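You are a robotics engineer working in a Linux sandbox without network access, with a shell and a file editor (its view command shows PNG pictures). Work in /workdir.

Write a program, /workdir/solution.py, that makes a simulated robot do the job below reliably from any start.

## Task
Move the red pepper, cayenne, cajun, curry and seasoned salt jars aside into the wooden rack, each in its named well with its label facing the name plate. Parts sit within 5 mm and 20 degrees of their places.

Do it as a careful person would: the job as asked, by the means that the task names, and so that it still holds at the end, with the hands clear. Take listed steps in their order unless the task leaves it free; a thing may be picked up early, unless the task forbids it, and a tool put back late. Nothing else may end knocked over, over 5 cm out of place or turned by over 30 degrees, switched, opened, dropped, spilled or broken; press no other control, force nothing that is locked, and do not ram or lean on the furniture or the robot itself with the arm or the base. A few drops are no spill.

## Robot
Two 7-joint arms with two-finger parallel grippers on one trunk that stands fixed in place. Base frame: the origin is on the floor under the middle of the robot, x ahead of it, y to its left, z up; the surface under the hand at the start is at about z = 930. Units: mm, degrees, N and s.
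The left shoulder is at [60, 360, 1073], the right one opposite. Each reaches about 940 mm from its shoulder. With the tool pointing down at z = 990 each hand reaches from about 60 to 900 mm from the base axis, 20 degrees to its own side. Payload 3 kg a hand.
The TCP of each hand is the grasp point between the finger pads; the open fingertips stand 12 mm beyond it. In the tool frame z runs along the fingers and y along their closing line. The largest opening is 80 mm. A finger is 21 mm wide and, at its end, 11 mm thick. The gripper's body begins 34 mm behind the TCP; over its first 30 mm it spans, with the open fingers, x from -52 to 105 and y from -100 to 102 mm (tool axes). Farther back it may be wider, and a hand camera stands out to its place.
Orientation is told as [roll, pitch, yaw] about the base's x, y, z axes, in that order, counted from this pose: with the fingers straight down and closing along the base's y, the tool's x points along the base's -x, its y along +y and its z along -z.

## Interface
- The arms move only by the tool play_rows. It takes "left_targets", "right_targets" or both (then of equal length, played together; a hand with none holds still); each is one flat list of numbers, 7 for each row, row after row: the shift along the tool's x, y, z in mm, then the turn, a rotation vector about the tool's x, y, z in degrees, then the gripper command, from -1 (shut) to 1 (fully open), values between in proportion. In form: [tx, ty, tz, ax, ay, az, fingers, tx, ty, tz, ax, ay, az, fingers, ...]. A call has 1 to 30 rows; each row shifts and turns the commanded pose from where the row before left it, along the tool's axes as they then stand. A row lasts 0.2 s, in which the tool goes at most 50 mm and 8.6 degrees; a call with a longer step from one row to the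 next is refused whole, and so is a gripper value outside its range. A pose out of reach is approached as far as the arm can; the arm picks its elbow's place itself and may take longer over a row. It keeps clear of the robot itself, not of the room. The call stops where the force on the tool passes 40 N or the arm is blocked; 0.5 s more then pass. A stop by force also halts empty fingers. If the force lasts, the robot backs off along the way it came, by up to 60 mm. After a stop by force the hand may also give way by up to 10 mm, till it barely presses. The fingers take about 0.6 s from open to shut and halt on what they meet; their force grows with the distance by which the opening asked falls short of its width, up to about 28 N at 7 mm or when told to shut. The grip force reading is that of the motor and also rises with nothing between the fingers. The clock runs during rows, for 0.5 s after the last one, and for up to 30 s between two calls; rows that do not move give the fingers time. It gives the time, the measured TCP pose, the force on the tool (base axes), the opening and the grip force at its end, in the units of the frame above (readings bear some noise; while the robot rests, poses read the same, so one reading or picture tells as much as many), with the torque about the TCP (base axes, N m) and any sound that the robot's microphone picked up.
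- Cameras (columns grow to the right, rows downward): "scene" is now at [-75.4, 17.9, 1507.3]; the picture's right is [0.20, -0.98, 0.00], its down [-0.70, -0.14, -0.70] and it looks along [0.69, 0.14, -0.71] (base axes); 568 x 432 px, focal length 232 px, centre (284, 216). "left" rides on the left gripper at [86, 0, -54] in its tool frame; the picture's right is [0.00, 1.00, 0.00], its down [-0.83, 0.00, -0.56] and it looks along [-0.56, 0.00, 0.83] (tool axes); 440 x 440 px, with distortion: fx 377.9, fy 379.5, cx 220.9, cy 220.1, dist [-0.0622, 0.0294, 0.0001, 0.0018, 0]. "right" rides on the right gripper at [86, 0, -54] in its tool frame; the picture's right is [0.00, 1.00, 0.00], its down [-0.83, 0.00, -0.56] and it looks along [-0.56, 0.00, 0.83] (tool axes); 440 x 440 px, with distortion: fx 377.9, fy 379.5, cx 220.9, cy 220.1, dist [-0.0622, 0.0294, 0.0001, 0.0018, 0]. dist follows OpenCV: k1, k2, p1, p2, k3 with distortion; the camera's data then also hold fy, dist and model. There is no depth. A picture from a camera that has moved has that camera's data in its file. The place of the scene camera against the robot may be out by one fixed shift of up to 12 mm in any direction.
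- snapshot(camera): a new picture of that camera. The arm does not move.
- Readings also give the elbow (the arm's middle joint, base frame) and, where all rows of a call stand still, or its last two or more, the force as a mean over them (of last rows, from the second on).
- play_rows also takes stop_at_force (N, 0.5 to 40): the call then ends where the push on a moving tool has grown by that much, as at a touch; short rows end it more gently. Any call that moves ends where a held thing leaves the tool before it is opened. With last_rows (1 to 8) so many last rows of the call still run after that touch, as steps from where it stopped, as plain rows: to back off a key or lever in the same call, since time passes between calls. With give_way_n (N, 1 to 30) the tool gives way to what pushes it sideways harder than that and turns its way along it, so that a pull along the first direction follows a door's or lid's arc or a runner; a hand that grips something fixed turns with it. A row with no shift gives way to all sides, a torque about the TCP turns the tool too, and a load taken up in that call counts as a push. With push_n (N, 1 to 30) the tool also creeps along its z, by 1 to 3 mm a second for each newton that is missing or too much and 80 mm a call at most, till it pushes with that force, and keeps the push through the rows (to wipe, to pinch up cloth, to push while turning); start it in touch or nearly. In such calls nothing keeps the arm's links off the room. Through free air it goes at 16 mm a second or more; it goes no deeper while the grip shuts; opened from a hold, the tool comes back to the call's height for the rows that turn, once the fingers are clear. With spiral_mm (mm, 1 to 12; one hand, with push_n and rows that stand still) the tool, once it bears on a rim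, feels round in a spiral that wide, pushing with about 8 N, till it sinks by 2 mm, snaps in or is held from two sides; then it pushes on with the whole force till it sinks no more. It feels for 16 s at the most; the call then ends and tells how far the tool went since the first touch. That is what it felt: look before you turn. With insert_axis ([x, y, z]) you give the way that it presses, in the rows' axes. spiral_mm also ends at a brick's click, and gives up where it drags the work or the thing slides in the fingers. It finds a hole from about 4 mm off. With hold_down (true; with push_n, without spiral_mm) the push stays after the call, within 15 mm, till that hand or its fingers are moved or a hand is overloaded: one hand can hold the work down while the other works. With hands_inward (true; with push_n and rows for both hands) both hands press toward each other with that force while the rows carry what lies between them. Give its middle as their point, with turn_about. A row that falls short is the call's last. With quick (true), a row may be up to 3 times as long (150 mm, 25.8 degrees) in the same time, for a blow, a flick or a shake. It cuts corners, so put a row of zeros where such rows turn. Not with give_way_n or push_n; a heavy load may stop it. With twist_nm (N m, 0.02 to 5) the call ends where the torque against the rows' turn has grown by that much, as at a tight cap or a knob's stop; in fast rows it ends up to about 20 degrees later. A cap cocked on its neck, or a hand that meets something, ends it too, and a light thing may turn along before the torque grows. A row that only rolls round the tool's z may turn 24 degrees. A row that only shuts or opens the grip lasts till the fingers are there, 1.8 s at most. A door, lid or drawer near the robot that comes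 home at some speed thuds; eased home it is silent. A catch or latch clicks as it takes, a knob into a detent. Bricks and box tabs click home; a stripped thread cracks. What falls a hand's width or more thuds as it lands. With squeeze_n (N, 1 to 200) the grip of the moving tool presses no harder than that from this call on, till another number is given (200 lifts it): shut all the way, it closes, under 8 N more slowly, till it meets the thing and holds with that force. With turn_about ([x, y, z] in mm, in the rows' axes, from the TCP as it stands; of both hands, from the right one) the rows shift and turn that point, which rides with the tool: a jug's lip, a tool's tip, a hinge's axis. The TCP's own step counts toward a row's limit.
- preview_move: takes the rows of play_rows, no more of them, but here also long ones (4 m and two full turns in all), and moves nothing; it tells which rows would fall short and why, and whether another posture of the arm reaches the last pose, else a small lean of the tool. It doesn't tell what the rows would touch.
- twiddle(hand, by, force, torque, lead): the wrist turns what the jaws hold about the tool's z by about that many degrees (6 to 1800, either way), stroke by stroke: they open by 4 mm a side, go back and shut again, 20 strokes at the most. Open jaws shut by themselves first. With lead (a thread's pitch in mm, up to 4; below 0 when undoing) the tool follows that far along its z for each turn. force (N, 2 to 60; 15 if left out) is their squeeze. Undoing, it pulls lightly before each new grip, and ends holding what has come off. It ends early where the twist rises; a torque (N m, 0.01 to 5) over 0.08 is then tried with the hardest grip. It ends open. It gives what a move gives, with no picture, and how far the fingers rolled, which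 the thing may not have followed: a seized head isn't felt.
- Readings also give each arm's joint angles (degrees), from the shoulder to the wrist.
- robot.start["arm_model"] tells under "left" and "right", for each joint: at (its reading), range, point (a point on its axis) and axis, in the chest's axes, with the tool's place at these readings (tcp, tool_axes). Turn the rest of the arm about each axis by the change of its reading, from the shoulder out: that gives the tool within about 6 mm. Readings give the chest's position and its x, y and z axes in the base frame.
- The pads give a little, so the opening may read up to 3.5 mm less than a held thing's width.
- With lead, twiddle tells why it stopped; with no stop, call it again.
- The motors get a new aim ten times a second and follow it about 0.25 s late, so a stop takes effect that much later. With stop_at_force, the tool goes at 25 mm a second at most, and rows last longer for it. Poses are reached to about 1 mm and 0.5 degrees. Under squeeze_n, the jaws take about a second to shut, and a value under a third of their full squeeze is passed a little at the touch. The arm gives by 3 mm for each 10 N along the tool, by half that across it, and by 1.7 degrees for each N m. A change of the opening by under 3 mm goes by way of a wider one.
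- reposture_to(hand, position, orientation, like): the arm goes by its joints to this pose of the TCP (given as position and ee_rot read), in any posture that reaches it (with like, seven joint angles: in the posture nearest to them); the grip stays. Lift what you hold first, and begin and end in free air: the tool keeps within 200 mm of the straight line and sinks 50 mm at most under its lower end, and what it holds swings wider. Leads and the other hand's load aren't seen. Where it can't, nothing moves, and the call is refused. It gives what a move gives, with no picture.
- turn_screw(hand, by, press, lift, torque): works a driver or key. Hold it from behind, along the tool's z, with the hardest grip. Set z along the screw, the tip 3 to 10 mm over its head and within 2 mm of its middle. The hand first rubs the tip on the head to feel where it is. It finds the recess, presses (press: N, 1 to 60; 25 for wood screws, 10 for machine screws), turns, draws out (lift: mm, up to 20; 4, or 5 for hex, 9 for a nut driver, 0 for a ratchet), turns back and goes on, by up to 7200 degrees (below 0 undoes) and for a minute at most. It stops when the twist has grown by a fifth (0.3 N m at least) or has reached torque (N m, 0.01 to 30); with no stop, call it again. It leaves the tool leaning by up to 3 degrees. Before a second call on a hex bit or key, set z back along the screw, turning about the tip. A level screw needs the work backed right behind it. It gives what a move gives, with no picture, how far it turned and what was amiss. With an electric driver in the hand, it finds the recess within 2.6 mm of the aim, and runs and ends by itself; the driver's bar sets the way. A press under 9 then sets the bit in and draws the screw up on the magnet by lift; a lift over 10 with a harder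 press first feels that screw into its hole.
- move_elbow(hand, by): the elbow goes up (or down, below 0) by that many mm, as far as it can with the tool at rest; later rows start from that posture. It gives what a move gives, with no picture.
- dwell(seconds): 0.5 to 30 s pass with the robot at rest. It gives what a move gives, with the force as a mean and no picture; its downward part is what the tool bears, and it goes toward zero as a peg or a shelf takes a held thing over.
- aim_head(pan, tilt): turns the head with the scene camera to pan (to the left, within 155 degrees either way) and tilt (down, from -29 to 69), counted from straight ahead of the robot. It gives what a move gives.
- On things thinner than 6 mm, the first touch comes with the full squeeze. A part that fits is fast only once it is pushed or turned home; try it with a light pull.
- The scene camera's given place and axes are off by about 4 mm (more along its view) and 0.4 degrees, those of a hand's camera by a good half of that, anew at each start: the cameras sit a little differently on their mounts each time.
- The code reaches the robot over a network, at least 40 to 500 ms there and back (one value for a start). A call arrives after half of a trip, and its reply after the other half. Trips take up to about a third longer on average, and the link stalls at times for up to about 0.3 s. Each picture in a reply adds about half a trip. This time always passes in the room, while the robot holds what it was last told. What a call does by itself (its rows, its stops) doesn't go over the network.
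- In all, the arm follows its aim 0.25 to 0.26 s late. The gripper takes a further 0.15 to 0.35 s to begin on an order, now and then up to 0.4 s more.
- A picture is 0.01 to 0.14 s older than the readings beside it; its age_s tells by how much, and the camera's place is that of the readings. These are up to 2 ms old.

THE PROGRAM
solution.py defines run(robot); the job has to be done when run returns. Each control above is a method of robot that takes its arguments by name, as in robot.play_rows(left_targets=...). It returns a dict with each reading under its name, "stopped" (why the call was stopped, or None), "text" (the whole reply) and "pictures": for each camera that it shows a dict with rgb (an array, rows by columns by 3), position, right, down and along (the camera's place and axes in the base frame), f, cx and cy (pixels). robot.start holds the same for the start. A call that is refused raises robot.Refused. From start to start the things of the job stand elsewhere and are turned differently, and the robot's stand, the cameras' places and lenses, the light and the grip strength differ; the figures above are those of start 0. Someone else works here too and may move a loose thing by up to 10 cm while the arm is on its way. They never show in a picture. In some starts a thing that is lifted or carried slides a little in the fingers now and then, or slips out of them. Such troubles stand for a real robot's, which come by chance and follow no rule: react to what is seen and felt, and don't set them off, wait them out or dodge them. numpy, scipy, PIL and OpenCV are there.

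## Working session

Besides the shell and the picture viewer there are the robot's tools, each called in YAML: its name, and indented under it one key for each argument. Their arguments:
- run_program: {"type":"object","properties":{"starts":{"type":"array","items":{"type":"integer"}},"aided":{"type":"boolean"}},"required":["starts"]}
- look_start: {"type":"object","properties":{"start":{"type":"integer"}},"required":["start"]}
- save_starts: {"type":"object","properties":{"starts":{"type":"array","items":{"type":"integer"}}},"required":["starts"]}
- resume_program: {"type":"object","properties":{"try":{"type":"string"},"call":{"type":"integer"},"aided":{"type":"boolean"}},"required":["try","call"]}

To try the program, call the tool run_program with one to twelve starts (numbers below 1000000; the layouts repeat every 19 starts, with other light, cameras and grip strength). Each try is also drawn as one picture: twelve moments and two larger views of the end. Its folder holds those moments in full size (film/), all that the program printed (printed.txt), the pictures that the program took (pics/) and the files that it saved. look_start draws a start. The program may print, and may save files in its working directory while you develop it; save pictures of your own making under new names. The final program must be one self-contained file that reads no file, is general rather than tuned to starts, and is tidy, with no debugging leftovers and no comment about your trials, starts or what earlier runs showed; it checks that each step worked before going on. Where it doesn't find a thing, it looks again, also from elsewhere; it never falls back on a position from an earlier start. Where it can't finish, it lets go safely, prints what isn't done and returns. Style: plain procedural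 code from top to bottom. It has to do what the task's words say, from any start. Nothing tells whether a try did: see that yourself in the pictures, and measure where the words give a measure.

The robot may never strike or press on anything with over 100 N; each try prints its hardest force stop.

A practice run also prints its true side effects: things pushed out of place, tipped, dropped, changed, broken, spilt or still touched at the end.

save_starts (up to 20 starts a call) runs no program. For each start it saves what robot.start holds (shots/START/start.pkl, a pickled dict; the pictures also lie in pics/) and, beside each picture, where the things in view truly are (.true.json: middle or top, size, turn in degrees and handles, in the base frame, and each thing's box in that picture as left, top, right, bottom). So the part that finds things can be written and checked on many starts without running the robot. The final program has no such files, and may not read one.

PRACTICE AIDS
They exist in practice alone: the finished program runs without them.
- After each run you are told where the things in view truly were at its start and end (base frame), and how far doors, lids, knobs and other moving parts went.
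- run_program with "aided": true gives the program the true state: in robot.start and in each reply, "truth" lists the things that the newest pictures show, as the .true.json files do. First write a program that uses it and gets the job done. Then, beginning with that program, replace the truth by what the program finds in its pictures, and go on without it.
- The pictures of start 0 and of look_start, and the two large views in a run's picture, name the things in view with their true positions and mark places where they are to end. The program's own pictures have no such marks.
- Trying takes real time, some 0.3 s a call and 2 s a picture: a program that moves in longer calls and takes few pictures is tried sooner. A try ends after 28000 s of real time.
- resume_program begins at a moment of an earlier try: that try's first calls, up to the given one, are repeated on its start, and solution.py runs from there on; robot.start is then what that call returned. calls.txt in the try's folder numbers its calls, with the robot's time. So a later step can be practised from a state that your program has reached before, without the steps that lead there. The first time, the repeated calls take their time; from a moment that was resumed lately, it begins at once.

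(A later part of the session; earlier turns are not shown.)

run_program:
  starts: [19,20,21,22,23,24,27,28,30,32,34,35]
  aided: true

```text
start 19: the program ran to its end; ended at 122 s after 97 calls; force stops 0; side effects: none; picture: runs/006_start19/film.png
truly, at the start (base frame, mm): wooden spice rack middle [370.0, 195.0, 943.0], turned 73.0 degrees; red pepper jar middle [530.0, 147.0, 982.0], turned 158.0 degrees; cayenne pepper jar middle [572.0, 315.0, 982.0], turned -66.0 degrees; cajun seasoning jar middle [653.0, 139.0, 980.0], turned 55.0 degrees; curry powder jar middle [686.0, -2.0, 985.0], turned 88.0 degrees; seasoned salt jar middle [623.0, -119.0, 965.0], turned -75.0 degrees; seasoned salt jar cap middle [623.0, -119.0, 998.0], turned -75.0 degrees; curry powder jar lid middle [686.0, -2.0, 1036.0], turned 88.0 degrees; stone ground mustard bottle cap middle [727.0, -190.0, 1086.0], turned -92.0 degrees; dijon mustard bottle cap middle [728.0, -115.0, 1045.0], turned -89.0 degrees; cayenne pepper jar lid middle [572.0, 315.0, 1029.0], turned -66.0 degrees; balsamic vinegar bottle cap middle [786.0, 46.0, 1187.0], turned -93.0 degrees; dijon mustard bottle middle [728.0, -115.0, 991.0], turned -89.0 degrees; stone ground mustard bottle middle [727.0, -190.0, 1011.0], turned -92.0 degrees; red pepper jar lid middle [530.0, 147.0, 1029.0], turned 158.0 degrees; white wine vinegar bottle cap middle [791.0, 109.0, 1188.0], turned -85.0 degrees
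truly, at the end (base frame, mm): wooden spice rack middle [370.0, 195.0, 943.0], turned 73.0 degrees; red pepper jar middle [530.0, 147.0, 982.0], turned 158.0 degrees; cayenne pepper jar middle [572.0, 315.0, 982.0], turned -66.0 degrees; cajun seasoning jar middle [653.0, 139.0, 980.0], turned 55.0 degrees; curry powder jar middle [686.0, -2.0, 985.0], turned 88.0 degrees; seasoned salt jar middle [623.0, -119.0, 965.0], turned -75.0 degrees; cayenne pepper jar lid middle [572.0, 315.0, 1029.0], turned -66.0 degrees

start 20: the program ran to its end; ended at 115 s after 94 calls; force stops 0; side effects: none; picture: runs/006_start20/film.png
truly, at the start (base frame, mm): wooden spice rack middle [479.0, 318.0, 943.0], turned 47.0 degrees; red pepper jar middle [687.0, -262.0, 982.0], turned -37.0 degrees; cayenne pepper jar middle [652.0, 45.0, 982.0], turned 44.0 degrees; cajun seasoning jar middle [833.0, -453.0, 980.0], turned -87.0 degrees; curry powder jar middle [737.0, -389.0, 985.0], turned 165.0 degrees; seasoned salt jar middle [452.0, -40.0, 965.0], turned -46.0 degrees; red pepper jar lid middle [687.0, -262.0, 1029.0], turned -37.0 degrees; seasoned salt jar cap middle [452.0, -40.0, 998.0], turned -46.0 degrees; cayenne pepper jar lid middle [652.0, 45.0, 1029.0], turned 44.0 degrees; dijon mustard bottle cap middle [778.0, -215.0, 1045.0], turned -89.0 degrees; stone ground mustard bottle cap middle [777.0, -290.0, 1086.0], turned -92.0 degrees; balsamic vinegar bottle cap middle [836.0, -54.0, 1187.0], turned -93.0 degrees; dijon mustard bottle middle [778.0, -215.0, 991.0], turned -89.0 degrees; white wine vinegar bottle cap middle [841.0, 9.0, 1188.0], turned -85.0 degrees; stone ground mustard bottle middle [777.0, -290.0, 1011.0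], turned -92.0 degrees; balsamic vinegar bottle middle [836.0, -54.0, 1062.0], turned -93.0 degrees
truly, at the end (base frame, mm): wooden spice rack middle [479.0, 318.0, 943.0], turned 47.0 degrees; red pepper jar middle [687.0, -262.0, 982.0], turned -37.0 degrees; cayenne pepper jar middle [652.0, 45.0, 982.0], turned 44.0 degrees; cajun seasoning jar middle [833.0, -453.0, 980.0], turned -87.0 degrees; curry powder jar middle [737.0, -389.0, 985.0], turned 165.0 degrees; seasoned salt jar middle [452.0, -40.0, 965.0], turned -46.0 degrees

start 21: the program ran to its end; ended at 142 s after 97 calls; force stops 0; side effects: none; picture: runs/006_start21/film.png
truly, at the start (base frame, mm): wooden spice rack middle [681.0, 400.0, 943.0], turned 77.0 degrees; red pepper jar middle [824.0, 19.0, 982.0], turned 7.0 degrees; cayenne pepper jar middle [597.0, 131.0, 982.0], turned 177.0 degrees; cajun seasoning jar middle [693.0, 51.0, 980.0], turned -162.0 degrees; curry powder jar middle [805.0, 148.0, 985.0], turned 26.0 degrees; seasoned salt jar middle [453.0, 59.0, 965.0], turned 131.0 degrees; seasoned salt jar cap middle [453.0, 59.0, 998.0], turned 131.0 degrees; cayenne pepper jar lid middle [597.0, 131.0, 1029.0], turned 177.0 degrees; cajun seasoning jar lid middle [693.0, 51.0, 1027.0], turned -162.0 degrees; curry powder jar lid middle [805.0, 148.0, 1036.0], turned 26.0 degrees; red pepper jar lid middle [824.0, 19.0, 1029.0], turned 7.0 degrees; dijon mustard bottle cap middle [828.0, -65.0, 1045.0], turned -89.0 degrees; stone ground mustard bottle cap middle [827.0, -140.0, 1086.0], turned -92.0 degrees
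truly, at the end (base frame, mm): wooden spice rack middle [681.0, 400.0, 943.0], turned 77.0 degrees; red pepper jar middle [824.0, 19.0, 982.0], turned 7.0 degrees; cayenne pepper jar middle [597.0, 131.0, 982.0], turned 177.0 degrees; cajun seasoning jar middle [693.0, 51.0, 980.0], turned -162.0 degrees; curry powder jar middle [805.0, 148.0, 985.0], turned 26.0 degrees; seasoned salt jar middle [453.0, 59.0, 965.0], turned 131.0 degrees

start 22: the program ran to its end; ended at 146 s after 97 calls; force stops 0; side effects: none; picture: runs/006_start22/film.png
truly, at the start (base frame, mm): wooden spice rack middle [502.0, 352.0, 943.0], turned 7.0 degrees; red pepper jar middle [551.0, 9.0, 982.0], turned 89.0 degrees; cayenne pepper jar middle [600.0, 198.0, 982.0], turned 143.0 degrees; cajun seasoning jar middle [690.0, 58.0, 980.0], turned -18.0 degrees; curry powder jar middle [714.0, -358.0, 985.0], turned -171.0 degrees; seasoned salt jar middle [691.0, -146.0, 965.0], turned 152.0 degrees; red pepper jar lid middle [551.0, 9.0, 1029.0], turned 89.0 degrees; cayenne pepper jar lid middle [600.0, 198.0, 1029.0], turned 143.0 degrees; cajun seasoning jar lid middle [690.0, 58.0, 1027.0], turned -18.0 degrees; seasoned salt jar cap middle [691.0, -146.0, 998.0], turned 152.0 degrees; stone ground mustard bottle cap middle [776.0, -190.0, 1086.0], turned -92.0 degrees; dijon mustard bottle cap middle [778.0, -116.0, 1045.0], turned -89.0 degrees; white wine vinegar bottle cap middle [841.0, 109.0, 1188.0], turned -85.0 degrees; butter block middle [801.0, 259.0, 986.0], turned -91.0 degrees; avocado oil bottle cap middle [928.0, 244.0, 1196.0], turned -93.0 degrees; dijon mustard bottle middle [778.0, -116.0, 991.0], turned -89.0 degrees
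truly, at the end (base frame, mm): wooden spice rack middle [502.0, 352.0, 943.0], turned 7.0 degrees; red pepper jar middle [551.0, 9.0, 982.0], turned 89.0 degrees; cayenne pepper jar middle [600.0, 198.0, 982.0], turned 143.0 degrees; cajun seasoning jar middle [690.0, 58.0, 980.0], turned -18.0 degrees; curry powder jar middle [714.0, -358.0, 985.0], turned -171.0 degrees; seasoned salt jar middle [691.0, -146.0, 965.0], turned 152.0 degrees; curry powder jar lid middle [714.0, -358.0, 1036.0], turned -171.0 degrees; cayenne pepper jar lid middle [600.0, 198.0, 1029.0], turned 143.0 degrees

start 23: the program ran to its end; ended at 105 s after 100 calls; force stops 0; side effects: none; picture: runs/006_start23/film.png
truly, at the start (base frame, mm): wooden spice rack middle [425.0, 394.0, 943.0], turned 89.0 degrees; red pepper jar middle [558.0, 166.0, 982.0], turned -18.0 degrees; cayenne pepper jar middle [586.0, 315.0, 982.0], turned -144.0 degrees; cajun seasoning jar middle [581.0, -83.0, 980.0], turned -84.0 degrees; curry powder jar middle [753.0, -300.0, 985.0], turned -156.0 degrees; seasoned salt jar middle [625.0, -190.0, 965.0], turned -35.0 degrees; cajun seasoning jar lid middle [581.0, -83.0, 1027.0], turned -84.0 degrees; balsamic vinegar bottle cap middle [786.0, 45.0, 1187.0], turned -93.0 degrees; cayenne pepper jar lid middle [586.0, 315.0, 1029.0], turned -144.0 degrees; dijon mustard bottle cap middle [728.0, -116.0, 1045.0], turned -89.0 degrees; stone ground mustard bottle cap middle [726.0, -190.0, 1086.0], turned -92.0 degrees; white wine vinegar bottle cap middle [791.0, 109.0, 1188.0], turned -85.0 degrees; seasoned salt jar cap middle [625.0, -190.0, 998.0], turned -35.0 degrees; red pepper jar lid middle [558.0, 166.0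, 1029.0], turned -18.0 degrees; balsamic vinegar bottle middle [786.0, 45.0, 1062.0], turned -93.0 degrees; dijon mustard bottle middle [728.0, -116.0, 991.0], turned -89.0 degrees
truly, at the end (base frame, mm): wooden spice rack middle [425.0, 394.0, 943.0], turned 89.0 degrees; red pepper jar middle [558.0, 166.0, 982.0], turned -18.0 degrees; cayenne pepper jar middle [586.0, 315.0, 982.0], turned -144.0 degrees; cajun seasoning jar middle [581.0, -83.0, 980.0], turned -84.0 degrees; curry powder jar middle [753.0, -300.0, 985.0], turned -156.0 degrees; seasoned salt jar middle [625.0, -190.0, 965.0], turned -35.0 degrees; cayenne pepper jar lid middle [586.0, 315.0, 1029.0], turned -144.0 degrees; red pepper jar lid middle [558.0, 166.0, 1029.0], turned -18.0 degrees

start 24: the program ran to its end; ended at 96 s after 103 calls; force stops 0; side effects: none; picture: runs/006_start24/film.png
truly, at the start (base frame, mm): wooden spice rack middle [428.0, 426.0, 943.0], turned -98.0 degrees; red pepper jar middle [602.0, 360.0, 982.0], turned 97.0 degrees; cayenne pepper jar middle [609.0, 223.0, 982.0], turned -71.0 degrees; cajun seasoning jar middle [524.0, 184.0, 980.0], turned -97.0 degrees; curry powder jar middle [693.0, 56.0, 985.0], turned -66.0 degrees; seasoned salt jar middle [530.0, 27.0, 965.0], turned 32.0 degrees; seasoned salt jar cap middle [530.0, 27.0, 998.0], turned 32.0 degrees; cajun seasoning jar lid middle [524.0, 184.0, 1027.0], turned -97.0 degrees; curry powder jar lid middle [693.0, 56.0, 1036.0], turned -66.0 degrees; red pepper jar lid middle [602.0, 360.0, 1029.0], turned 97.0 degrees; cayenne pepper jar lid middle [609.0, 223.0, 1029.0], turned -71.0 degrees; dijon mustard bottle cap middle [728.0, -66.0, 1045.0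], turned -89.0 degrees; stone ground mustard bottle cap middle [726.0, -140.0, 1086.0], turned -92.0 degrees; balsamic vinegar bottle middle [787.0, 95.0, 1062.0], turned -93.0 degrees; dijon mustard bottle middle [728.0, -66.0, 991.0], turned -89.0 degrees; stone ground mustard bottle middle [726.0, -140.0, 1011.0], turned -92.0 degrees
truly, at the end (base frame, mm): wooden spice rack middle [428.0, 426.0, 943.0], turned -98.0 degrees; red pepper jar middle [602.0, 360.0, 982.0], turned 97.0 degrees; cayenne pepper jar middle [609.0, 223.0, 982.0], turned -71.0 degrees; cajun seasoning jar middle [524.0, 184.0, 980.0], turned -97.0 degrees; curry powder jar middle [693.0, 56.0, 985.0], turned -66.0 degrees; seasoned salt jar middle [530.0, 27.0, 965.0], turned 32.0 degrees; red pepper jar lid middle [602.0, 360.0, 1029.0], turned 97.0 degrees; cajun seasoning jar lid middle [524.0, 184.0, 1027.0], turned -97.0 degrees; cayenne pepper jar lid middle [609.0, 223.0, 1029.0], turned -71.0 degrees

start 27: the program ran to its end; ended at 85 s after 91 calls; force stops 0; side effects: none; picture: runs/006_start27/film.png
truly, at the start (base frame, mm): wooden spice rack middle [496.0, 5.0, 943.0], turned 66.0 degrees; red pepper jar middle [624.0, 273.0, 982.0], turned -177.0 degrees; cayenne pepper jar middle [745.0, 169.0, 982.0], turned 2.0 degrees; cajun seasoning jar middle [750.0, -209.0, 980.0], turned 3.0 degrees; curry powder jar middle [727.0, -287.0, 985.0], turned -130.0 degrees; seasoned salt jar middle [776.0, -19.0, 965.0], turned -138.0 degrees; red pepper jar lid middle [624.0, 273.0, 1029.0], turned -177.0 degrees; cayenne pepper jar lid middle [745.0, 169.0, 1029.0], turned 2.0 degrees; curry powder jar lid middle [727.0, -287.0, 1036.0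], turned -130.0 degrees; cajun seasoning jar lid middle [750.0, -209.0, 1027.0], turned 3.0 degrees; stone ground mustard bottle cap middle [826.0, -240.0, 1086.0], turned -92.0 degrees; dijon mustard bottle cap middle [828.0, -166.0, 1045.0], turned -89.0 degrees; white wine vinegar bottle cap middle [891.0, 59.0, 1188.0], turned -85.0 degrees; seasoned salt jar cap middle [776.0, -19.0, 998.0], turned -138.0 degrees; stone ground mustard bottle middle [826.0, -240.0, 1011.0], turned -92.0 degrees; balsamic vinegar bottle cap middle [886.0, -5.0, 1187.0], turned -93.0 degrees
truly, at the end (base frame, mm): wooden spice rack middle [496.0, 5.0, 943.0], turned 66.0 degrees; red pepper jar middle [624.0, 273.0, 982.0], turned -177.0 degrees; cayenne pepper jar middle [745.0, 169.0, 982.0], turned 2.0 degrees; cajun seasoning jar middle [750.0, -209.0, 980.0], turned 3.0 degrees; curry powder jar middle [727.0, -287.0, 985.0], turned -130.0 degrees; seasoned salt jar middle [776.0, -19.0, 965.0], turned -138.0 degrees; red pepper jar lid middle [624.0, 273.0, 1029.0], turned -177.0 degrees

start 28: the program ran to its end; ended at 99 s after 94 calls; force stops 0; side effects: none; picture: runs/006_start28/film.png
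truly, at the start (base frame, mm): wooden spice rack middle [444.0, 388.0, 943.0], turned 86.0 degrees; red pepper jar middle [658.0, 175.0, 982.0], turned -83.0 degrees; cayenne pepper jar middle [805.0, 165.0, 982.0], turned -16.0 degrees; cajun seasoning jar middle [629.0, -43.0, 980.0], turned 79.0 degrees; curry powder jar middle [659.0, -208.0, 985.0], turned 7.0 degrees; seasoned salt jar middle [537.0, 127.0, 965.0], turned -136.0 degrees; cajun seasoning jar lid middle [629.0, -43.0, 1027.0], turned 79.0 degrees; seasoned salt jar cap middle [537.0, 127.0, 998.0], turned -136.0 degrees; red pepper jar lid middle [658.0, 175.0, 1029.0], turned -83.0 degrees; curry powder jar lid middle [659.0, -208.0, 1036.0], turned 7.0 degrees; dijon mustard bottle cap middle [828.0, -116.0, 1045.0], turned -89.0 degrees; stone ground mustard bottle cap middle [826.0, -190.0, 1086.0], turned -92.0 degrees; cayenne pepper jar lid middle [805.0, 165.0, 1029.0], turned -16.0 degrees; dijon mustard bottle middle [828.0, -116.0, 991.0], turned -89.0 degrees; balsamic vinegar bottle middle [886.0, 45.0, 1062.0], turned -93.0 degrees; stone ground mustard bottle middle [826.0, -190.0, 1011.0], turned -92.0 degrees
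truly, at the end (base frame, mm): wooden spice rack middle [444.0, 388.0, 943.0], turned 86.0 degrees; red pepper jar middle [658.0, 175.0, 982.0], turned -83.0 degrees; cayenne pepper jar middle [805.0, 165.0, 982.0], turned -16.0 degrees; cajun seasoning jar middle [629.0, -43.0, 980.0], turned 79.0 degrees; curry powder jar middle [659.0, -208.0, 985.0], turned 7.0 degrees; seasoned salt jar middle [537.0, 127.0, 965.0], turned -136.0 degrees

start 30: the program ran to its end; ended at 125 s after 97 calls; force stops 0; side effects: none; picture: runs/006_start30/film.png
truly, at the start (base frame, mm): wooden spice rack middle [359.0, 196.0, 943.0], turned -103.0 degrees; red pepper jar middle [643.0, 265.0, 982.0], turned -70.0 degrees; cayenne pepper jar middle [544.0, -86.0, 982.0], turned -49.0 degrees; cajun seasoning jar middle [649.0, -257.0, 980.0], turned 24.0 degrees; curry powder jar middle [672.0, -355.0, 985.0], turned 120.0 degrees; seasoned salt jar middle [599.0, 121.0, 965.0], turned 80.0 degrees; red pepper jar lid middle [643.0, 265.0, 1029.0], turned -70.0 degrees; cajun seasoning jar lid middle [649.0, -257.0, 1027.0], turned 24.0 degrees; seasoned salt jar cap middle [599.0, 121.0, 998.0], turned 80.0 degrees; stone ground mustard bottle cap middle [726.0, -240.0, 1086.0], turned -92.0 degrees; cayenne pepper jar lid middle [544.0, -86.0, 1029.0], turned -49.0 degrees; curry powder jar lid middle [672.0, -355.0, 1036.0], turned 120.0 degrees; dijon mustard bottle cap middle [728.0, -166.0, 1045.0], turned -89.0 degrees; stone ground mustard bottle middle [726.0, -240.0, 1011.0], turned -92.0 degrees; butter block middle [751.0, 209.0, 986.0], turned -91.0 degrees; white wine vinegar bottle cap middle [791.0, 59.0, 1188.0], turned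 -85.0 degrees
truly, at the end (base frame, mm): wooden spice rack middle [359.0, 196.0, 943.0], turned -103.0 degrees; red pepper jar middle [643.0, 265.0, 982.0], turned -70.0 degrees; cayenne pepper jar middle [544.0, -86.0, 982.0], turned -49.0 degrees; cajun seasoning jar middle [649.0, -257.0, 980.0], turned 24.0 degrees; curry powder jar middle [672.0, -355.0, 985.0], turned 120.0 degrees; seasoned salt jar middle [599.0, 121.0, 965.0], turned 80.0 degrees; curry powder jar lid middle [672.0, -355.0, 1036.0], turned 120.0 degrees; red pepper jar lid middle [643.0, 265.0, 1029.0], turned -70.0 degrees; cajun seasoning jar lid middle [649.0, -257.0, 1027.0], turned 24.0 degrees

start 32: the program ran to its end; ended at 83 s after 91 calls; force stops 0; side effects: none; picture: runs/006_start32/film.png
truly, at the start (base frame, mm): wooden spice rack middle [576.0, 320.0, 943.0], turned 82.0 degrees; red pepper jar middle [765.0, 191.0, 982.0], turned -72.0 degrees; cayenne pepper jar middle [732.0, 39.0, 982.0], turned 176.0 degrees; cajun seasoning jar middle [632.0, 59.0, 980.0], turned 86.0 degrees; curry powder jar middle [760.0, -321.0, 985.0], turned 104.0 degrees; seasoned salt jar middle [681.0, -69.0, 965.0], turned -70.0 degrees; red pepper jar lid middle [765.0, 191.0, 1029.0], turned -72.0 degrees; seasoned salt jar cap middle [681.0, -69.0, 998.0], turned -70.0 degrees; cajun seasoning jar lid middle [632.0, 59.0, 1027.0], turned 86.0 degrees; butter block middle [851.0, 309.0, 986.0], turned -91.0 degrees; butter block middle [849.0, 308.0, 949.0], turned -89.0 degrees; white wine vinegar bottle cap middle [891.0, 159.0, 1188.0], turned -85.0 degrees; tallow jar lid middle [897.0, 236.0, 1045.0], turned -77.0 degrees; cayenne pepper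 jar lid middle [732.0, 39.0, 1029.0], turned 176.0 degrees; stone ground mustard bottle cap middle [827.0, -140.0, 1086.0], turned -92.0 degrees; curry powder jar lid middle [760.0, -321.0, 1036.0], turned 104.0 degrees
truly, at the end (base frame, mm): wooden spice rack middle [576.0, 320.0, 943.0], turned 82.0 degrees; red pepper jar middle [765.0, 191.0, 982.0], turned -72.0 degrees; cayenne pepper jar middle [732.0, 39.0, 982.0], turned 176.0 degrees; cajun seasoning jar middle [632.0, 59.0, 980.0], turned 86.0 degrees; curry powder jar middle [760.0, -321.0, 985.0], turned 104.0 degrees; seasoned salt jar middle [681.0, -69.0, 965.0], turned -70.0 degrees
truly, parts that move: grinder head turns from 0 (shut) to 360 (open) degrees: -0 at the start, -0 to -0 on the way, -0 at the end

start 34: the program ran to its end; ended at 133 s after 97 calls; force stops 0; side effects: none; picture: runs/006_start34/film.png
truly, at the start (base frame, mm): wooden spice rack middle [455.0, 279.0, 943.0], turned -113.0 degrees; red pepper jar middle [543.0, -41.0, 982.0], turned 101.0 degrees; cayenne pepper jar middle [540.0, 37.0, 982.0], turned 12.0 degrees; cajun seasoning jar middle [790.0, -373.0, 980.0], turned -152.0 degrees; curry powder jar middle [702.0, -357.0, 985.0], turned 79.0 degrees; seasoned salt jar middle [725.0, -10.0, 965.0], turned -86.0 degrees; red pepper jar lid middle [543.0, -41.0, 1029.0], turned 101.0 degrees; cayenne pepper jar lid middle [540.0, 37.0, 1029.0], turned 12.0 degrees; butter block middle [801.0, 209.0, 986.0], turned -91.0 degrees; stone ground mustard bottle cap middle [776.0, -240.0, 1086.0], turned -92.0 degrees; tallow jar lid middle [847.0, 136.0, 1045.0], turned -77.0 degrees; dijon mustard bottle cap middle [778.0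, -166.0, 1045.0], turned -89.0 degrees; balsamic vinegar bottle cap middle [836.0, -5.0, 1187.0], turned -93.0 degrees; butter block middle [799.0, 208.0, 949.0], turned -89.0 degrees; white wine vinegar bottle cap middle [841.0, 59.0, 1188.0], turned -85.0 degrees; avocado oil bottle cap middle [928.0, 194.0, 1196.0], turned -93.0 degrees
truly, at the end (base frame, mm): wooden spice rack middle [455.0, 279.0, 943.0], turned -113.0 degrees; red pepper jar middle [543.0, -41.0, 982.0], turned 101.0 degrees; cayenne pepper jar middle [540.0, 37.0, 982.0], turned 12.0 degrees; cajun seasoning jar middle [790.0, -373.0, 980.0], turned -152.0 degrees; curry powder jar middle [702.0, -357.0, 985.0], turned 79.0 degrees; seasoned salt jar middle [725.0, -10.0, 965.0], turned -86.0 degrees; curry powder jar lid middle [702.0, -357.0, 1036.0], turned 79.0 degrees
truly, parts that move: grinder head turns from 0 (shut) to 360 (open) degrees: -0 at the start, -0 to -0 on the way, -0 at the end

start 35: the program ran to its end; ended at 94 s after 91 calls; force stops 0; side effects: none; picture: runs/006_start35/film.png
truly, at the start (base frame, mm): wooden spice rack middle [525.0, 197.0, 943.0], turned -73.0 degrees; red pepper jar middle [834.0, 133.0, 982.0], turned -93.0 degrees; cayenne pepper jar middle [740.0, 202.0, 982.0], turned -57.0 degrees; cajun seasoning jar middle [783.0, -156.0, 980.0], turned -42.0 degrees; curry powder jar middle [754.0, -252.0, 985.0], turned -154.0 degrees; seasoned salt jar middle [711.0, -46.0, 965.0], turned -165.0 degrees; cayenne pepper jar lid middle [740.0, 202.0, 1029.0], turned -57.0 degrees; seasoned salt jar cap middle [711.0, -46.0, 998.0], turned -165.0 degrees; cajun seasoning jar lid middle [783.0, -156.0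, 1027.0], turned -42.0 degrees; curry powder jar lid middle [754.0, -252.0, 1036.0], turned -154.0 degrees; red pepper jar lid middle [834.0, 133.0, 1029.0], turned -93.0 degrees; butter block middle [901.0, 209.0, 986.0], turned -91.0 degrees; dijon mustard bottle cap middle [878.0, -166.0, 1045.0], turned -89.0 degrees; stone ground mustard bottle cap middle [876.0, -240.0, 1086.0], turned -92.0 degrees; butter block middle [899.0, 208.0, 949.0], turned -89.0 degrees; tallow jar lid middle [947.0, 136.0, 1045.0], turned -77.0 degrees
truly, at the end (base frame, mm): wooden spice rack middle [525.0, 197.0, 943.0], turned -73.0 degrees; red pepper jar middle [834.0, 133.0, 982.0], turned -93.0 degrees; cayenne pepper jar middle [740.0, 202.0, 982.0], turned -57.0 degrees; cajun seasoning jar middle [783.0, -156.0, 980.0], turned -42.0 degrees; curry powder jar middle [754.0, -252.0, 985.0], turned -154.0 degrees; seasoned salt jar middle [711.0, -46.0, 965.0], turned -165.0 degrees
```

```bash
cd /workdir; cat > dev/vis0.py <<'E'
import numpy as np, cv2, pickle, time, itertools
from scipy.spatial.transform import Rotation as Rot
from scipy.optimize import least_squares
COUNTER=930.
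SIZE=440; F=378.
K=np.array([[F,0,220],[0,F,220],[0,0,1]])
FINGERS=np.zeros((SIZE,SIZE),bool); FINGERS[310:,:105]=True; FINGERS[310:,335:]=True
def make_view(pic,hand):
    k=np.array([[pic['f'],0,pic['cx']],[0,pic['fy'],pic['cy']],[0,0,1]])
    mx,my=cv2.initUndistortRectifyMap(k,np.array(pic['dist']),None,K,(SIZE,SIZE),cv2.CV_32FC1)
    rgb=cv2.remap(pic['rgb'],mx,my,cv2.INTER_CUBIC,borderMode=cv2.BORDER_REPLICATE)
    R=Rot.from_matrix(np.array([pic['right'],pic['down'],pic['along']])).as_matrix()
    return dict(hand=hand,rgb=rgb,R0=R,C0=np.array(pic['position']),R=R,C=np.array(pic['position']),free=~FINGERS)
def corrected(v,m):
    return Rot.from_rotvec(np.radians(m[3:6])).as_matrix()@v['R0'], v['C0']+m[:3]@v['R0']
def plane_h(v,origin,ax,ay):
    return K@v['R']@np.column_stack([ax,ay,origin-v['C']])
def warp(img,H,size):
    return cv2.warpPerspective(img,H,size,flags=cv2.INTER_LINEAR|cv2.WARP_INVERSE_MAP)
def hit(R,C,uv,z,fs=1.):
    d=np.column_stack([(uv-220)/(F*fs),np.ones(len(uv))])@R
    return C+d*((z-C[2])/d[:,2])[:,None]
def matches(views):
    px=1.25; origin=np.array([250,-700,COUNTER]); size=(600,1200)
    tops=[]
    for v in views:
        H=plane_h(v,origin,[px,0,0],[0,px,0])
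        g=cv2.GaussianBlur(warp(cv2.cvtColor(v['rgb'],cv2.COLOR_RGB2GRAY),H,size).astype('f4'),(0,0),1.0)
        g=128+80*np.log((g+15)/(cv2.GaussianBlur(g,(0,0),8)+15))
        X,Y=np.meshgrid(np.arange(size[0])*px+origin[0]-v['C'][0],np.arange(size[1])*px+origin[1]-v['C'][1])
        ok=warp(v['free'].astype('u1'),H,size)*(np.hypot(X,Y)<1.3*(v['C'][2]-COUNTER))*(X*v['R'][2,0]+Y*v['R'][2,1]+(COUNTER-v['C'][2])*v['R'][2,2]>0)
        tops.append((np.clip(g,0,255).astype('u1'),cv2.erode(ok,np.ones((31,31))),H))
    out=[]
    for i,j in itertools.combinations(range(len(views)),2):
        (a,ma,Ha),(b,mb,Hb)=tops[i],tops[j]
        both=ma&mb
        grid=np.argwhere(both[::24,::24])[:,::-1].astype('f4')*24
        if len(grid)<15: continue
        p,st,err=cv2.calcOpticalFlowPyrLK(a,b,grid,None,winSize=(23,23),maxLevel=2)
        ok=(st.ravel()>0)&(err.ravel()<9)&(np.linalg.norm(p-grid,axis=1)<10)
        if ok.sum()<12: continue
        out.append((i,j,cv2.perspectiveTransform(grid[ok][None],Ha)[0],cv2.perspectiveTransform(p[ok][None],Hb)[0]))
    return out
def calibrate(views,usef=False,verbose=False):
    M=matches(views)
    def res(x):
        m={'left':x[:7],'right':x[7:14]}
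        cams=[corrected(v,m[v['hand']]) for v in views]
        fs=[1+m[v['hand']][6]*.01*usef for v in views]
        r=[(hit(*cams[i],a,COUNTER+x[14],fs[i])-hit(*cams[j],b,COUNTER+x[14],fs[j]))[:,:2].ravel() for i,j,a,b in M]
        return np.concatenate(r+[x*.1])
    s=least_squares(res,np.zeros(15),loss='cauchy',f_scale=.5,diff_step=None,x_scale=1.)
    if verbose: print(len(M),len(s.fun),'before %.2f after %.2f'%(np.median(abs(res(np.zeros(15)))),np.median(abs(s.fun))),s.x.round(2))
    return s.x,M,s
def load(s,run='006'):
    d=pickle.load(open(f'/workdir/runs/{run}_start{s}/data.pkl','rb'))
    V=[]
    for x in d['shots']:
        if x['hand']=='scene': continue
        v=make_view(x['pic'],x['hand']); v['tag']=x['tag']; v['tool']=x['tool'][x['hand']]; V.append(v)
    return V,{t['name']:t for t in d['start']['truth']},d
STARTS=[19,20,21,22,23,24,27,28,30,32,34,35]
if __name__=='__main__':
    np.set_printoptions(linewidth=200,suppress=True)
    for s in STARTS[:6]:
        V,T,d=load(s)
        S=[v for v in V if v['tag'][0] in 'ABCDE' and v['tag'][2]==0]
        t=time.time(); calibrate(S,False,True); print('  t',time.time()-t)
        x,M,sol=calibrate(S,True,True)
        for h,m in(('left',x[:7]),('right',x[7:14])):
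            v=[v for v in S if v['hand']==h][0]; p,R=v['tool']
            print('   ',h,'given',((v['C0']-p)@R).round(1),'fit',((corrected(v,m)[1]-p)@R).round(1))
E
python3 dev/vis0.py
```

```text
82 9641 before 1.72 after 0.22 [-1.93 -1.1   3.02 -0.14 -0.13  0.02 -0.    0.95 -0.48  2.12  0.33 -0.2  -0.25  0.    0.31]
  t 2.266791582107544
82 9641 before 1.72 after 0.22 [-1.92 -1.15  2.64 -0.13 -0.13  0.02  0.08  0.94 -0.59  1.4   0.34 -0.2  -0.25  0.15  0.35]
    left given [ 85.1   0.8 -55.1] fit [ 84.6  -1.1 -52.3]
    right given [ 85.7  -1.2 -55. ] fit [ 85.4  -0.2 -53.5]
89 10735 before 1.28 after 0.26 [ 1.53  0.36  1.12  0.09  0.03 -0.02  0.    0.47  0.62  1.34 -0.23  0.24  0.    0.    0.93]
  t 2.144918918609619
89 10735 before 1.28 after 0.26 [ 1.53  0.23  0.1   0.11  0.03 -0.02  0.2   0.49  0.25 -0.86 -0.18  0.25  0.    0.46  1.04]
    left given [ 85.1  -0.8 -54.4] fit [ 84.8   0.7 -54.5]
    right given [ 86.1   0.6 -55.1] fit [ 86.4   1.1 -56. ]
90 11445 before 1.23 after 0.23 [-0.53  1.63 -0.45  0.08 -0.27 -0.05  0.   -1.95  1.16 -2.35  0.11  0.08 -0.13  0.    1.08]
  t 3.2894201278686523
90 11445 before 1.23 after 0.23 [-0.54  1.43 -1.74  0.11 -0.27 -0.05  0.26 -1.95  1.02 -3.32  0.13  0.08 -0.13  0.19  1.16]
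    left given [ 84.6  -1.2 -54.6] fit [ 84.4  -1.7 -56.8]
    right given [ 86.3   0.1 -55.4] fit [ 87.4  -1.9 -58.7]
87 9977 before 1.87 after 0.22 [ 0.67  1.08 -2.47 -0.02 -0.21 -0.17  0.   -0.26 -0.86  5.23 -0.02  0.07  0.23  0.    0.15]
  t 2.239039897918701
87 9977 before 1.87 after 0.22 [ 0.65  0.69 -4.81  0.03 -0.21 -0.17  0.48 -0.25 -0.85  5.09 -0.02  0.07  0.24  0.02  0.23]
    left given [ 85.6   0.5 -54.3] fit [ 87.8   1.2 -58.7]
    right given [ 84.8  -0.4 -55.1] fit [ 82.6  -0.6 -50.4]
84 9543 before 1.25 after 0.29 [-1.41  0.45 -2.19  0.1  -0.22 -0.11  0.    0.99 -3.55  0.59  0.16 -0.21 -0.04  0.    0.56]
  t 1.8983583450317383
84 9543 before 1.25 after 0.28 [-1.41  0.18 -3.88  0.15 -0.22 -0.11  0.35  1.03 -3.84 -1.21  0.2  -0.21 -0.04  0.38  0.67]
    left given [ 84.5   1.2 -54.4] fit [ 86.5  -0.2 -57.8]
    right given [ 85.6  -0.9 -55.4] fit [ 89.4   0.2 -54.2]
82 9591 before 1.54 after 0.74 [-2.03  3.97  6.7  -0.4  -0.26 -0.14  0.    1.23  0.58  1.93  0.14  0.24 -0.2   0.   -0.71]
  t 1.5351629257202148
82 9591 before 1.54 after 0.74 [-1.94  3.85  5.32 -0.36 -0.25 -0.14  0.26  1.12  0.08 -0.9   0.21  0.23 -0.21  0.56 -0.43]
    left given [ 86.2   0.7 -54.9] fit [ 80.1  -1.2 -52.7]
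    right given [ 85.   -0.3 -55.6] fit [ 85.5   0.8 -56.4]
```

```bash
cd /workdir; cat > dev/t1.py <<'E'
import sys; sys.path.insert(0,'dev')
from vis0 import *
np.set_printoptions(linewidth=220,suppress=True)
for s in STARTS:
    V,T,d=load(s)
    S=[v for v in V if v['tag'][0] in 'ABCDE' and v['tag'][2]==0]
    x,M,sol=calibrate(S,False,True)
    if s in (24,27):
        k=0; acc={}
        for i,j,a,b in M:
            r=sol.fun[k:k+2*len(a)].reshape(-1,2); k+=2*len(a)
            acc.setdefault(i,[]).append(r); acc.setdefault(j,[]).append(-r)
        ages=[x['pic']['age_s'] for x in d['shots'] if x['tag'][0] in 'ABCDE' and x['tag'][2]==0]
        for i in sorted(acc):
            v=S[i]; p,R=v['tool']
            print('  ',v['hand'],v['tag'],np.median(np.vstack(acc[i]),0).round(2),ages[i],((v['C0']-p)@R).round(1))
E
python3 dev/t1.py
```

```text
82 9641 before 1.72 after 0.22 [-1.93 -1.1   3.02 -0.14 -0.13  0.02 -0.    0.95 -0.48  2.12  0.33 -0.2  -0.25  0.    0.31]
89 10735 before 1.28 after 0.26 [ 1.53  0.36  1.12  0.09  0.03 -0.02  0.    0.47  0.62  1.34 -0.23  0.24  0.    0.    0.93]
90 11445 before 1.23 after 0.23 [-0.53  1.63 -0.45  0.08 -0.27 -0.05  0.   -1.95  1.16 -2.35  0.11  0.08 -0.13  0.    1.08]
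87 9977 before 1.87 after 0.22 [ 0.67  1.08 -2.47 -0.02 -0.21 -0.17  0.   -0.26 -0.86  5.23 -0.02  0.07  0.23  0.    0.15]
84 9543 before 1.25 after 0.29 [-1.41  0.45 -2.19  0.1  -0.22 -0.11  0.    0.99 -3.55  0.59  0.16 -0.21 -0.04  0.    0.56]
82 9591 before 1.54 after 0.74 [-2.03  3.97  6.7  -0.4  -0.26 -0.14  0.    1.23  0.58  1.93  0.14  0.24 -0.2   0.   -0.71]
   left ('A', 560, 0) [1.28 1.58] 0.114 [ 86.2   0.7 -54.9]
   left ('A', 350, 0) [ 0.61 -1.71] 0.098 [ 86.5  -0.4 -55. ]
   left ('A', 140, 0) [-0.26 -0.19] 0.095 [ 86.6  -0.1 -55. ]
   left ('B', 60, 0) [0.35 0.54] 0.115 [ 86.1   0.9 -54.3]
   left ('B', 280, 0) [0.27 0.65] 0.102 [ 86.2   1.1 -54.9]
   left ('C', 400, 0) [-1.1  1.7] 0.122 [ 85.1   1.3 -53.6]
   left ('C', 170, 0) [-0.33 -0.56] 0.119 [ 85.9   0.5 -54.7]
   left ('D', 0, 0) [-0.04 -0.25] 0.096 [ 87.3  -0.3 -55.4]
   left ('E', 0, 0) [-0.38  0.33] 0.101 [ 85.5   1.  -55.2]
   right ('A', -460, 0) [1.54 0.18] 0.118 [ 85.   -0.3 -55.6]
   right ('A', -250, 0) [-0.11  0.97] 0.118 [ 85.5   0.2 -55.1]
   right ('A', -40, 0) [-0.18  0.04] 0.108 [ 85.1   0.  -54.9]
   right ('B', -60, 0) [ 1.18 -0.65] 0.098 [ 85.3  -0.3 -55. ]
   right ('B', -280, 0) [-0.23 -1.06] 0.112 [ 85.2  -0.4 -54.7]
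   right ('C', -400, 0) [ 0.   -0.01] 0.101 [ 84.6   0.2 -55. ]
   right ('C', -170, 0) [0.13 0.58] 0.118 [ 84.6  -0.  -54.9]
   right ('D', 0, 0) [ 0.36 -1.34] 0.097 [ 86.3  -0.7 -54.6]
   right ('E', 0, 0) [-0.18 -0.28] 0.119 [ 85.9   0.5 -54.6]
94 11465 before 1.41 after 0.43 [ 0.2   2.68 -2.37 -0.14 -0.1   0.29 -0.    3.23  1.86 -3.8  -0.29  0.14 -0.21  0.    0.96]
   left ('A', 560, 0) [0.51 0.88] 0.049 [ 86.5  -0.8 -54.6]
   left ('A', 350, 0) [ 0.62 -0.59] 0.051 [ 87.   -1.1 -55.2]
   left ('A', 140, 0) [-0.5  -0.36] 0.043 [ 86.6  -0.6 -54.8]
   left ('B', 60, 0) [-0.52 -0.63] 0.044 [ 86.5  -0.5 -55.6]
   left ('B', 280, 0) [0.1  0.92] 0.049 [ 86.8  -0.  -55.1]
   left ('C', 400, 0) [-0.16 -0.01] 0.034 [ 86.8  -0.5 -54.1]
   left ('C', 170, 0) [-0.31 -0.69] 0.043 [ 87.   -0.8 -54.8]
   left ('D', 0, 0) [ 0.2  -0.07] 0.03 [ 86.1  -1.2 -55.1]
   left ('E', 0, 0) [-0.6   0.29] 0.04 [ 86.4   1.  -54.9]
   right ('A', -460, 0) [0.2  0.05] 0.044 [ 85.2   1.1 -55.4]
   right ('A', -250, 0) [-0.36  0.19] 0.039 [ 84.9   1.  -54.5]
   right ('A', -40, 0) [0.3  0.22] 0.041 [ 85.4   0.9 -55. ]
   right ('B', -60, 0) [0.42 0.16] 0.052 [ 85.    0.7 -55. ]
   right ('B', -280, 0) [-0.03 -0.26] 0.031 [ 84.7   0.7 -54.9]
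   right ('C', -400, 0) [ 0.08 -0.15] 0.026 [ 84.6   1.  -55.3]
   right ('C', -170, 0) [-0.02  0.5 ] 0.038 [ 85.2   0.9 -55.5]
   right ('D', 0, 0) [ 0.51 -0.23] 0.039 [ 84.7  -0.3 -55.2]
   right ('E', 0, 0) [-0.14  0.03] 0.038 [ 86.6   1.4 -54.7]
93 11483 before 0.94 after 0.26 [ 1.37  0.02  0.1  -0.18 -0.04 -0.04  0.    1.67 -3.12 -1.03  0.01 -0.19  0.1   0.    0.1 ]
86 9581 before 1.01 after 0.27 [ 1.91  0.19  2.76  0.06  0.18 -0.07 -0.   -0.22  0.43  1.89  0.12  0.22  0.    0.    0.62]
90 11131 before 2.22 after 0.59 [-0.71  0.02 -2.81 -0.11 -0.29 -0.09  0.    4.    1.28 -5.78  0.14  0.03  0.11  0.    0.74]
92 11173 before 1.38 after 0.30 [-0.65 -0.97  0.05 -0.22 -0.08  0.11 -0.    1.68  0.05 -0.63  0.21 -0.11 -0.03  0.    0.3 ]
88 11115 before 1.08 after 0.21 [-0.56  1.35 -1.41  0.07 -0.25  0.15 -0.   -0.05 -0.2   1.14 -0.03  0.1   0.08  0.    0.17]
```

```bash
cd /workdir; cat > dev/t2.py <<'E'
import sys; sys.path.insert(0,'dev')
from vis0 import *
from scipy import ndimage as ni
def loadcal(s):
    import os
    V,T,d=load(s)
    fn=f'dev/cal{s}.npy'
    if not os.path.exists(fn):
        np.save(fn,calibrate([v for v in V if v['tag'][0] in 'ABCDE' and len(v['tag'][0])==1])[0])
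    x=np.load(fn)
    for v in V: v['R'],v['C']=corrected(v,x[:7] if v['hand']=='left' else x[7:14])
    return V,T,d
CELL=5.; X0,Y0=200.,-650.; NX,NY=176,280; ZS=np.arange(COUNTER+10,1300,5.)
def stereo(a,b):
    base=b['C']-a['C']
    if base@a['R'][0]<0: a,b,base=b,a,-base
    x=base/np.linalg.norm(base); y=np.cross(a['R'][2],x); y/=np.linalg.norm(y)
    R=np.array([x,y,np.cross(x,y)])
    Hs=[K@v['R']@R.T@np.linalg.inv(K) for v in(a,b)]
    ims=[warp(cv2.GaussianBlur(v['rgb'],(0,0),.7),H,(SIZE,SIZE)) for v,H in zip((a,b),Hs)]
    free=[warp(v['free'].astype('u1'),H,(SIZE,SIZE))>0 for v,H in zip((a,b),Hs)]
    n=144
    sg=cv2.StereoSGBM_create(0,n,5,P1=400,P2=2400,uniquenessRatio=8,speckleWindowSize=80,speckleRange=2,preFilterCap=31,mode=cv2.STEREO_SGBM_MODE_HH)
    def disp(l,r):
        return sg.compute(*[cv2.copyMakeBorder(np.ascontiguousarray(i),0,0,n,0,cv2.BORDER_CONSTANT) for i in(l,r)])[:,n:]/16.
    D=[disp(*ims),disp(ims[1][:,::-1],ims[0][:,::-1])[:,::-1]]
    out=[]
    rows,cols=np.indices((SIZE,SIZE))
    for k,v in enumerate((a,b)):
        c=np.rint(cols+(2*k-1)*D[k]).astype(int); inside=(c>=0)&(c<SIZE); c=np.clip(c,0,SIZE-1)
        g=cv2.cvtColor(ims[k],cv2.COLOR_RGB2GRAY).astype('f4')
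        tex=cv2.blur(abs(cv2.Sobel(g,-1,1,0))/8,(11,11))/(cv2.blur(g,(11,11))+30)
        ok=(D[k]>5)&inside&free[k]&free[1-k][rows,c]&(abs(D[1-k][rows,c]-D[k])<1.2)
        depth=np.where(ok,F*np.linalg.norm(base)/np.maximum(D[k],1),0).astype('f4')
        out.append(dict(R=R,C=v['C'],depth=depth,tex=tex,rgb=ims[k]))
    return out
def fuse(maps):
    passes=np.zeros((len(ZS),NY,NX),'u1'); hits=passes.copy()
    X,Y=np.meshgrid(X0+CELL*np.arange(NX),Y0+CELL*np.arange(NY))
    for m in maps:
        d=m['depth']
        near=cv2.erode(np.where(d>0,d,1e5).astype('f4'),np.ones((3,3))); near[d==0]=0
        near[m['tex']<.006]=0
        flat=((X-m['C'][0])*m['R'][2,0]+(Y-m['C'][1])*m['R'][2,1]).astype('f4')
        for k,z in enumerate(ZS):
            H=plane_h(m,np.array([X0,Y0,z]),[CELL,0,0],[0,CELL,0])
            seen=cv2.warpPerspective(near,H,(NX,NY),flags=cv2.INTER_NEAREST|cv2.WARP_INVERSE_MAP)
            own=flat+np.float32((z-m['C'][2])*m['R'][2,2])
            ok=(seen>0)&(own>40)
            tol=4+own*own*(.5/F/45)
            passes[k]+=ok&(seen>own+tol); hits[k]+=ok&(abs(seen-own)<tol)
    return passes,hits
def heights(passes,hits):
    free=(passes>=2)&(passes>2*hits.astype(int))
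    run=ni.minimum_filter1d(free,3,axis=0,origin=-1)
    first=np.where(run.any(0),ZS[run.argmax(0)]-5,1300)
    solid=(hits>=3)&(passes<=hits)
    top=np.where(solid.any(0),ZS[::-1][solid[::-1].argmax(0)],COUNTER)
    return first,top
def show(h):
    return cv2.applyColorMap(np.clip((h-COUNTER)/370*255,0,255).astype('u1'),cv2.COLORMAP_TURBO).T.transpose(1,2,0)[::-1,::-1]
if __name__=='__main__':
    rows=[]
    for s in map(int,sys.argv[1:]):
        V,T,d=loadcal(s)
        S=[v for v in V if v['tag'][0] in ('A','B','C','D')]
        t=time.time(); maps=[m for i in range(0,len(S),2) for m in stereo(S[i],S[i+1])]; print(time.time()-t)
        p,h=fuse(maps); print(time.time()-t)
        first,top=heights(p,h)
        rows.append(np.hstack([cv2.resize(show(x),None,fx=3,fy=3,interpolation=0) for x in(first,top)]))
    cv2.imwrite('dev/t.png',np.vstack(rows))
    sel=[maps[i] for i in (4,6,8,22)]
    cv2.imwrite('dev/t2.png',np.vstack([np.hstack([m['rgb'][::-1,::-1,::-1] for m in sel]),np.hstack([cv2.applyColorMap(np.clip(F*45/np.where(m['depth']>0,m['depth'],1e9)*3,0,255).astype('u1'),cv2.COLORMAP_TURBO)[::-1,::-1] for m in sel])]))
E
python3 dev/t2.py 19 21
```

```text
7.405565977096558
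8.635676860809326
8.53396987915039
10.225693702697754
```

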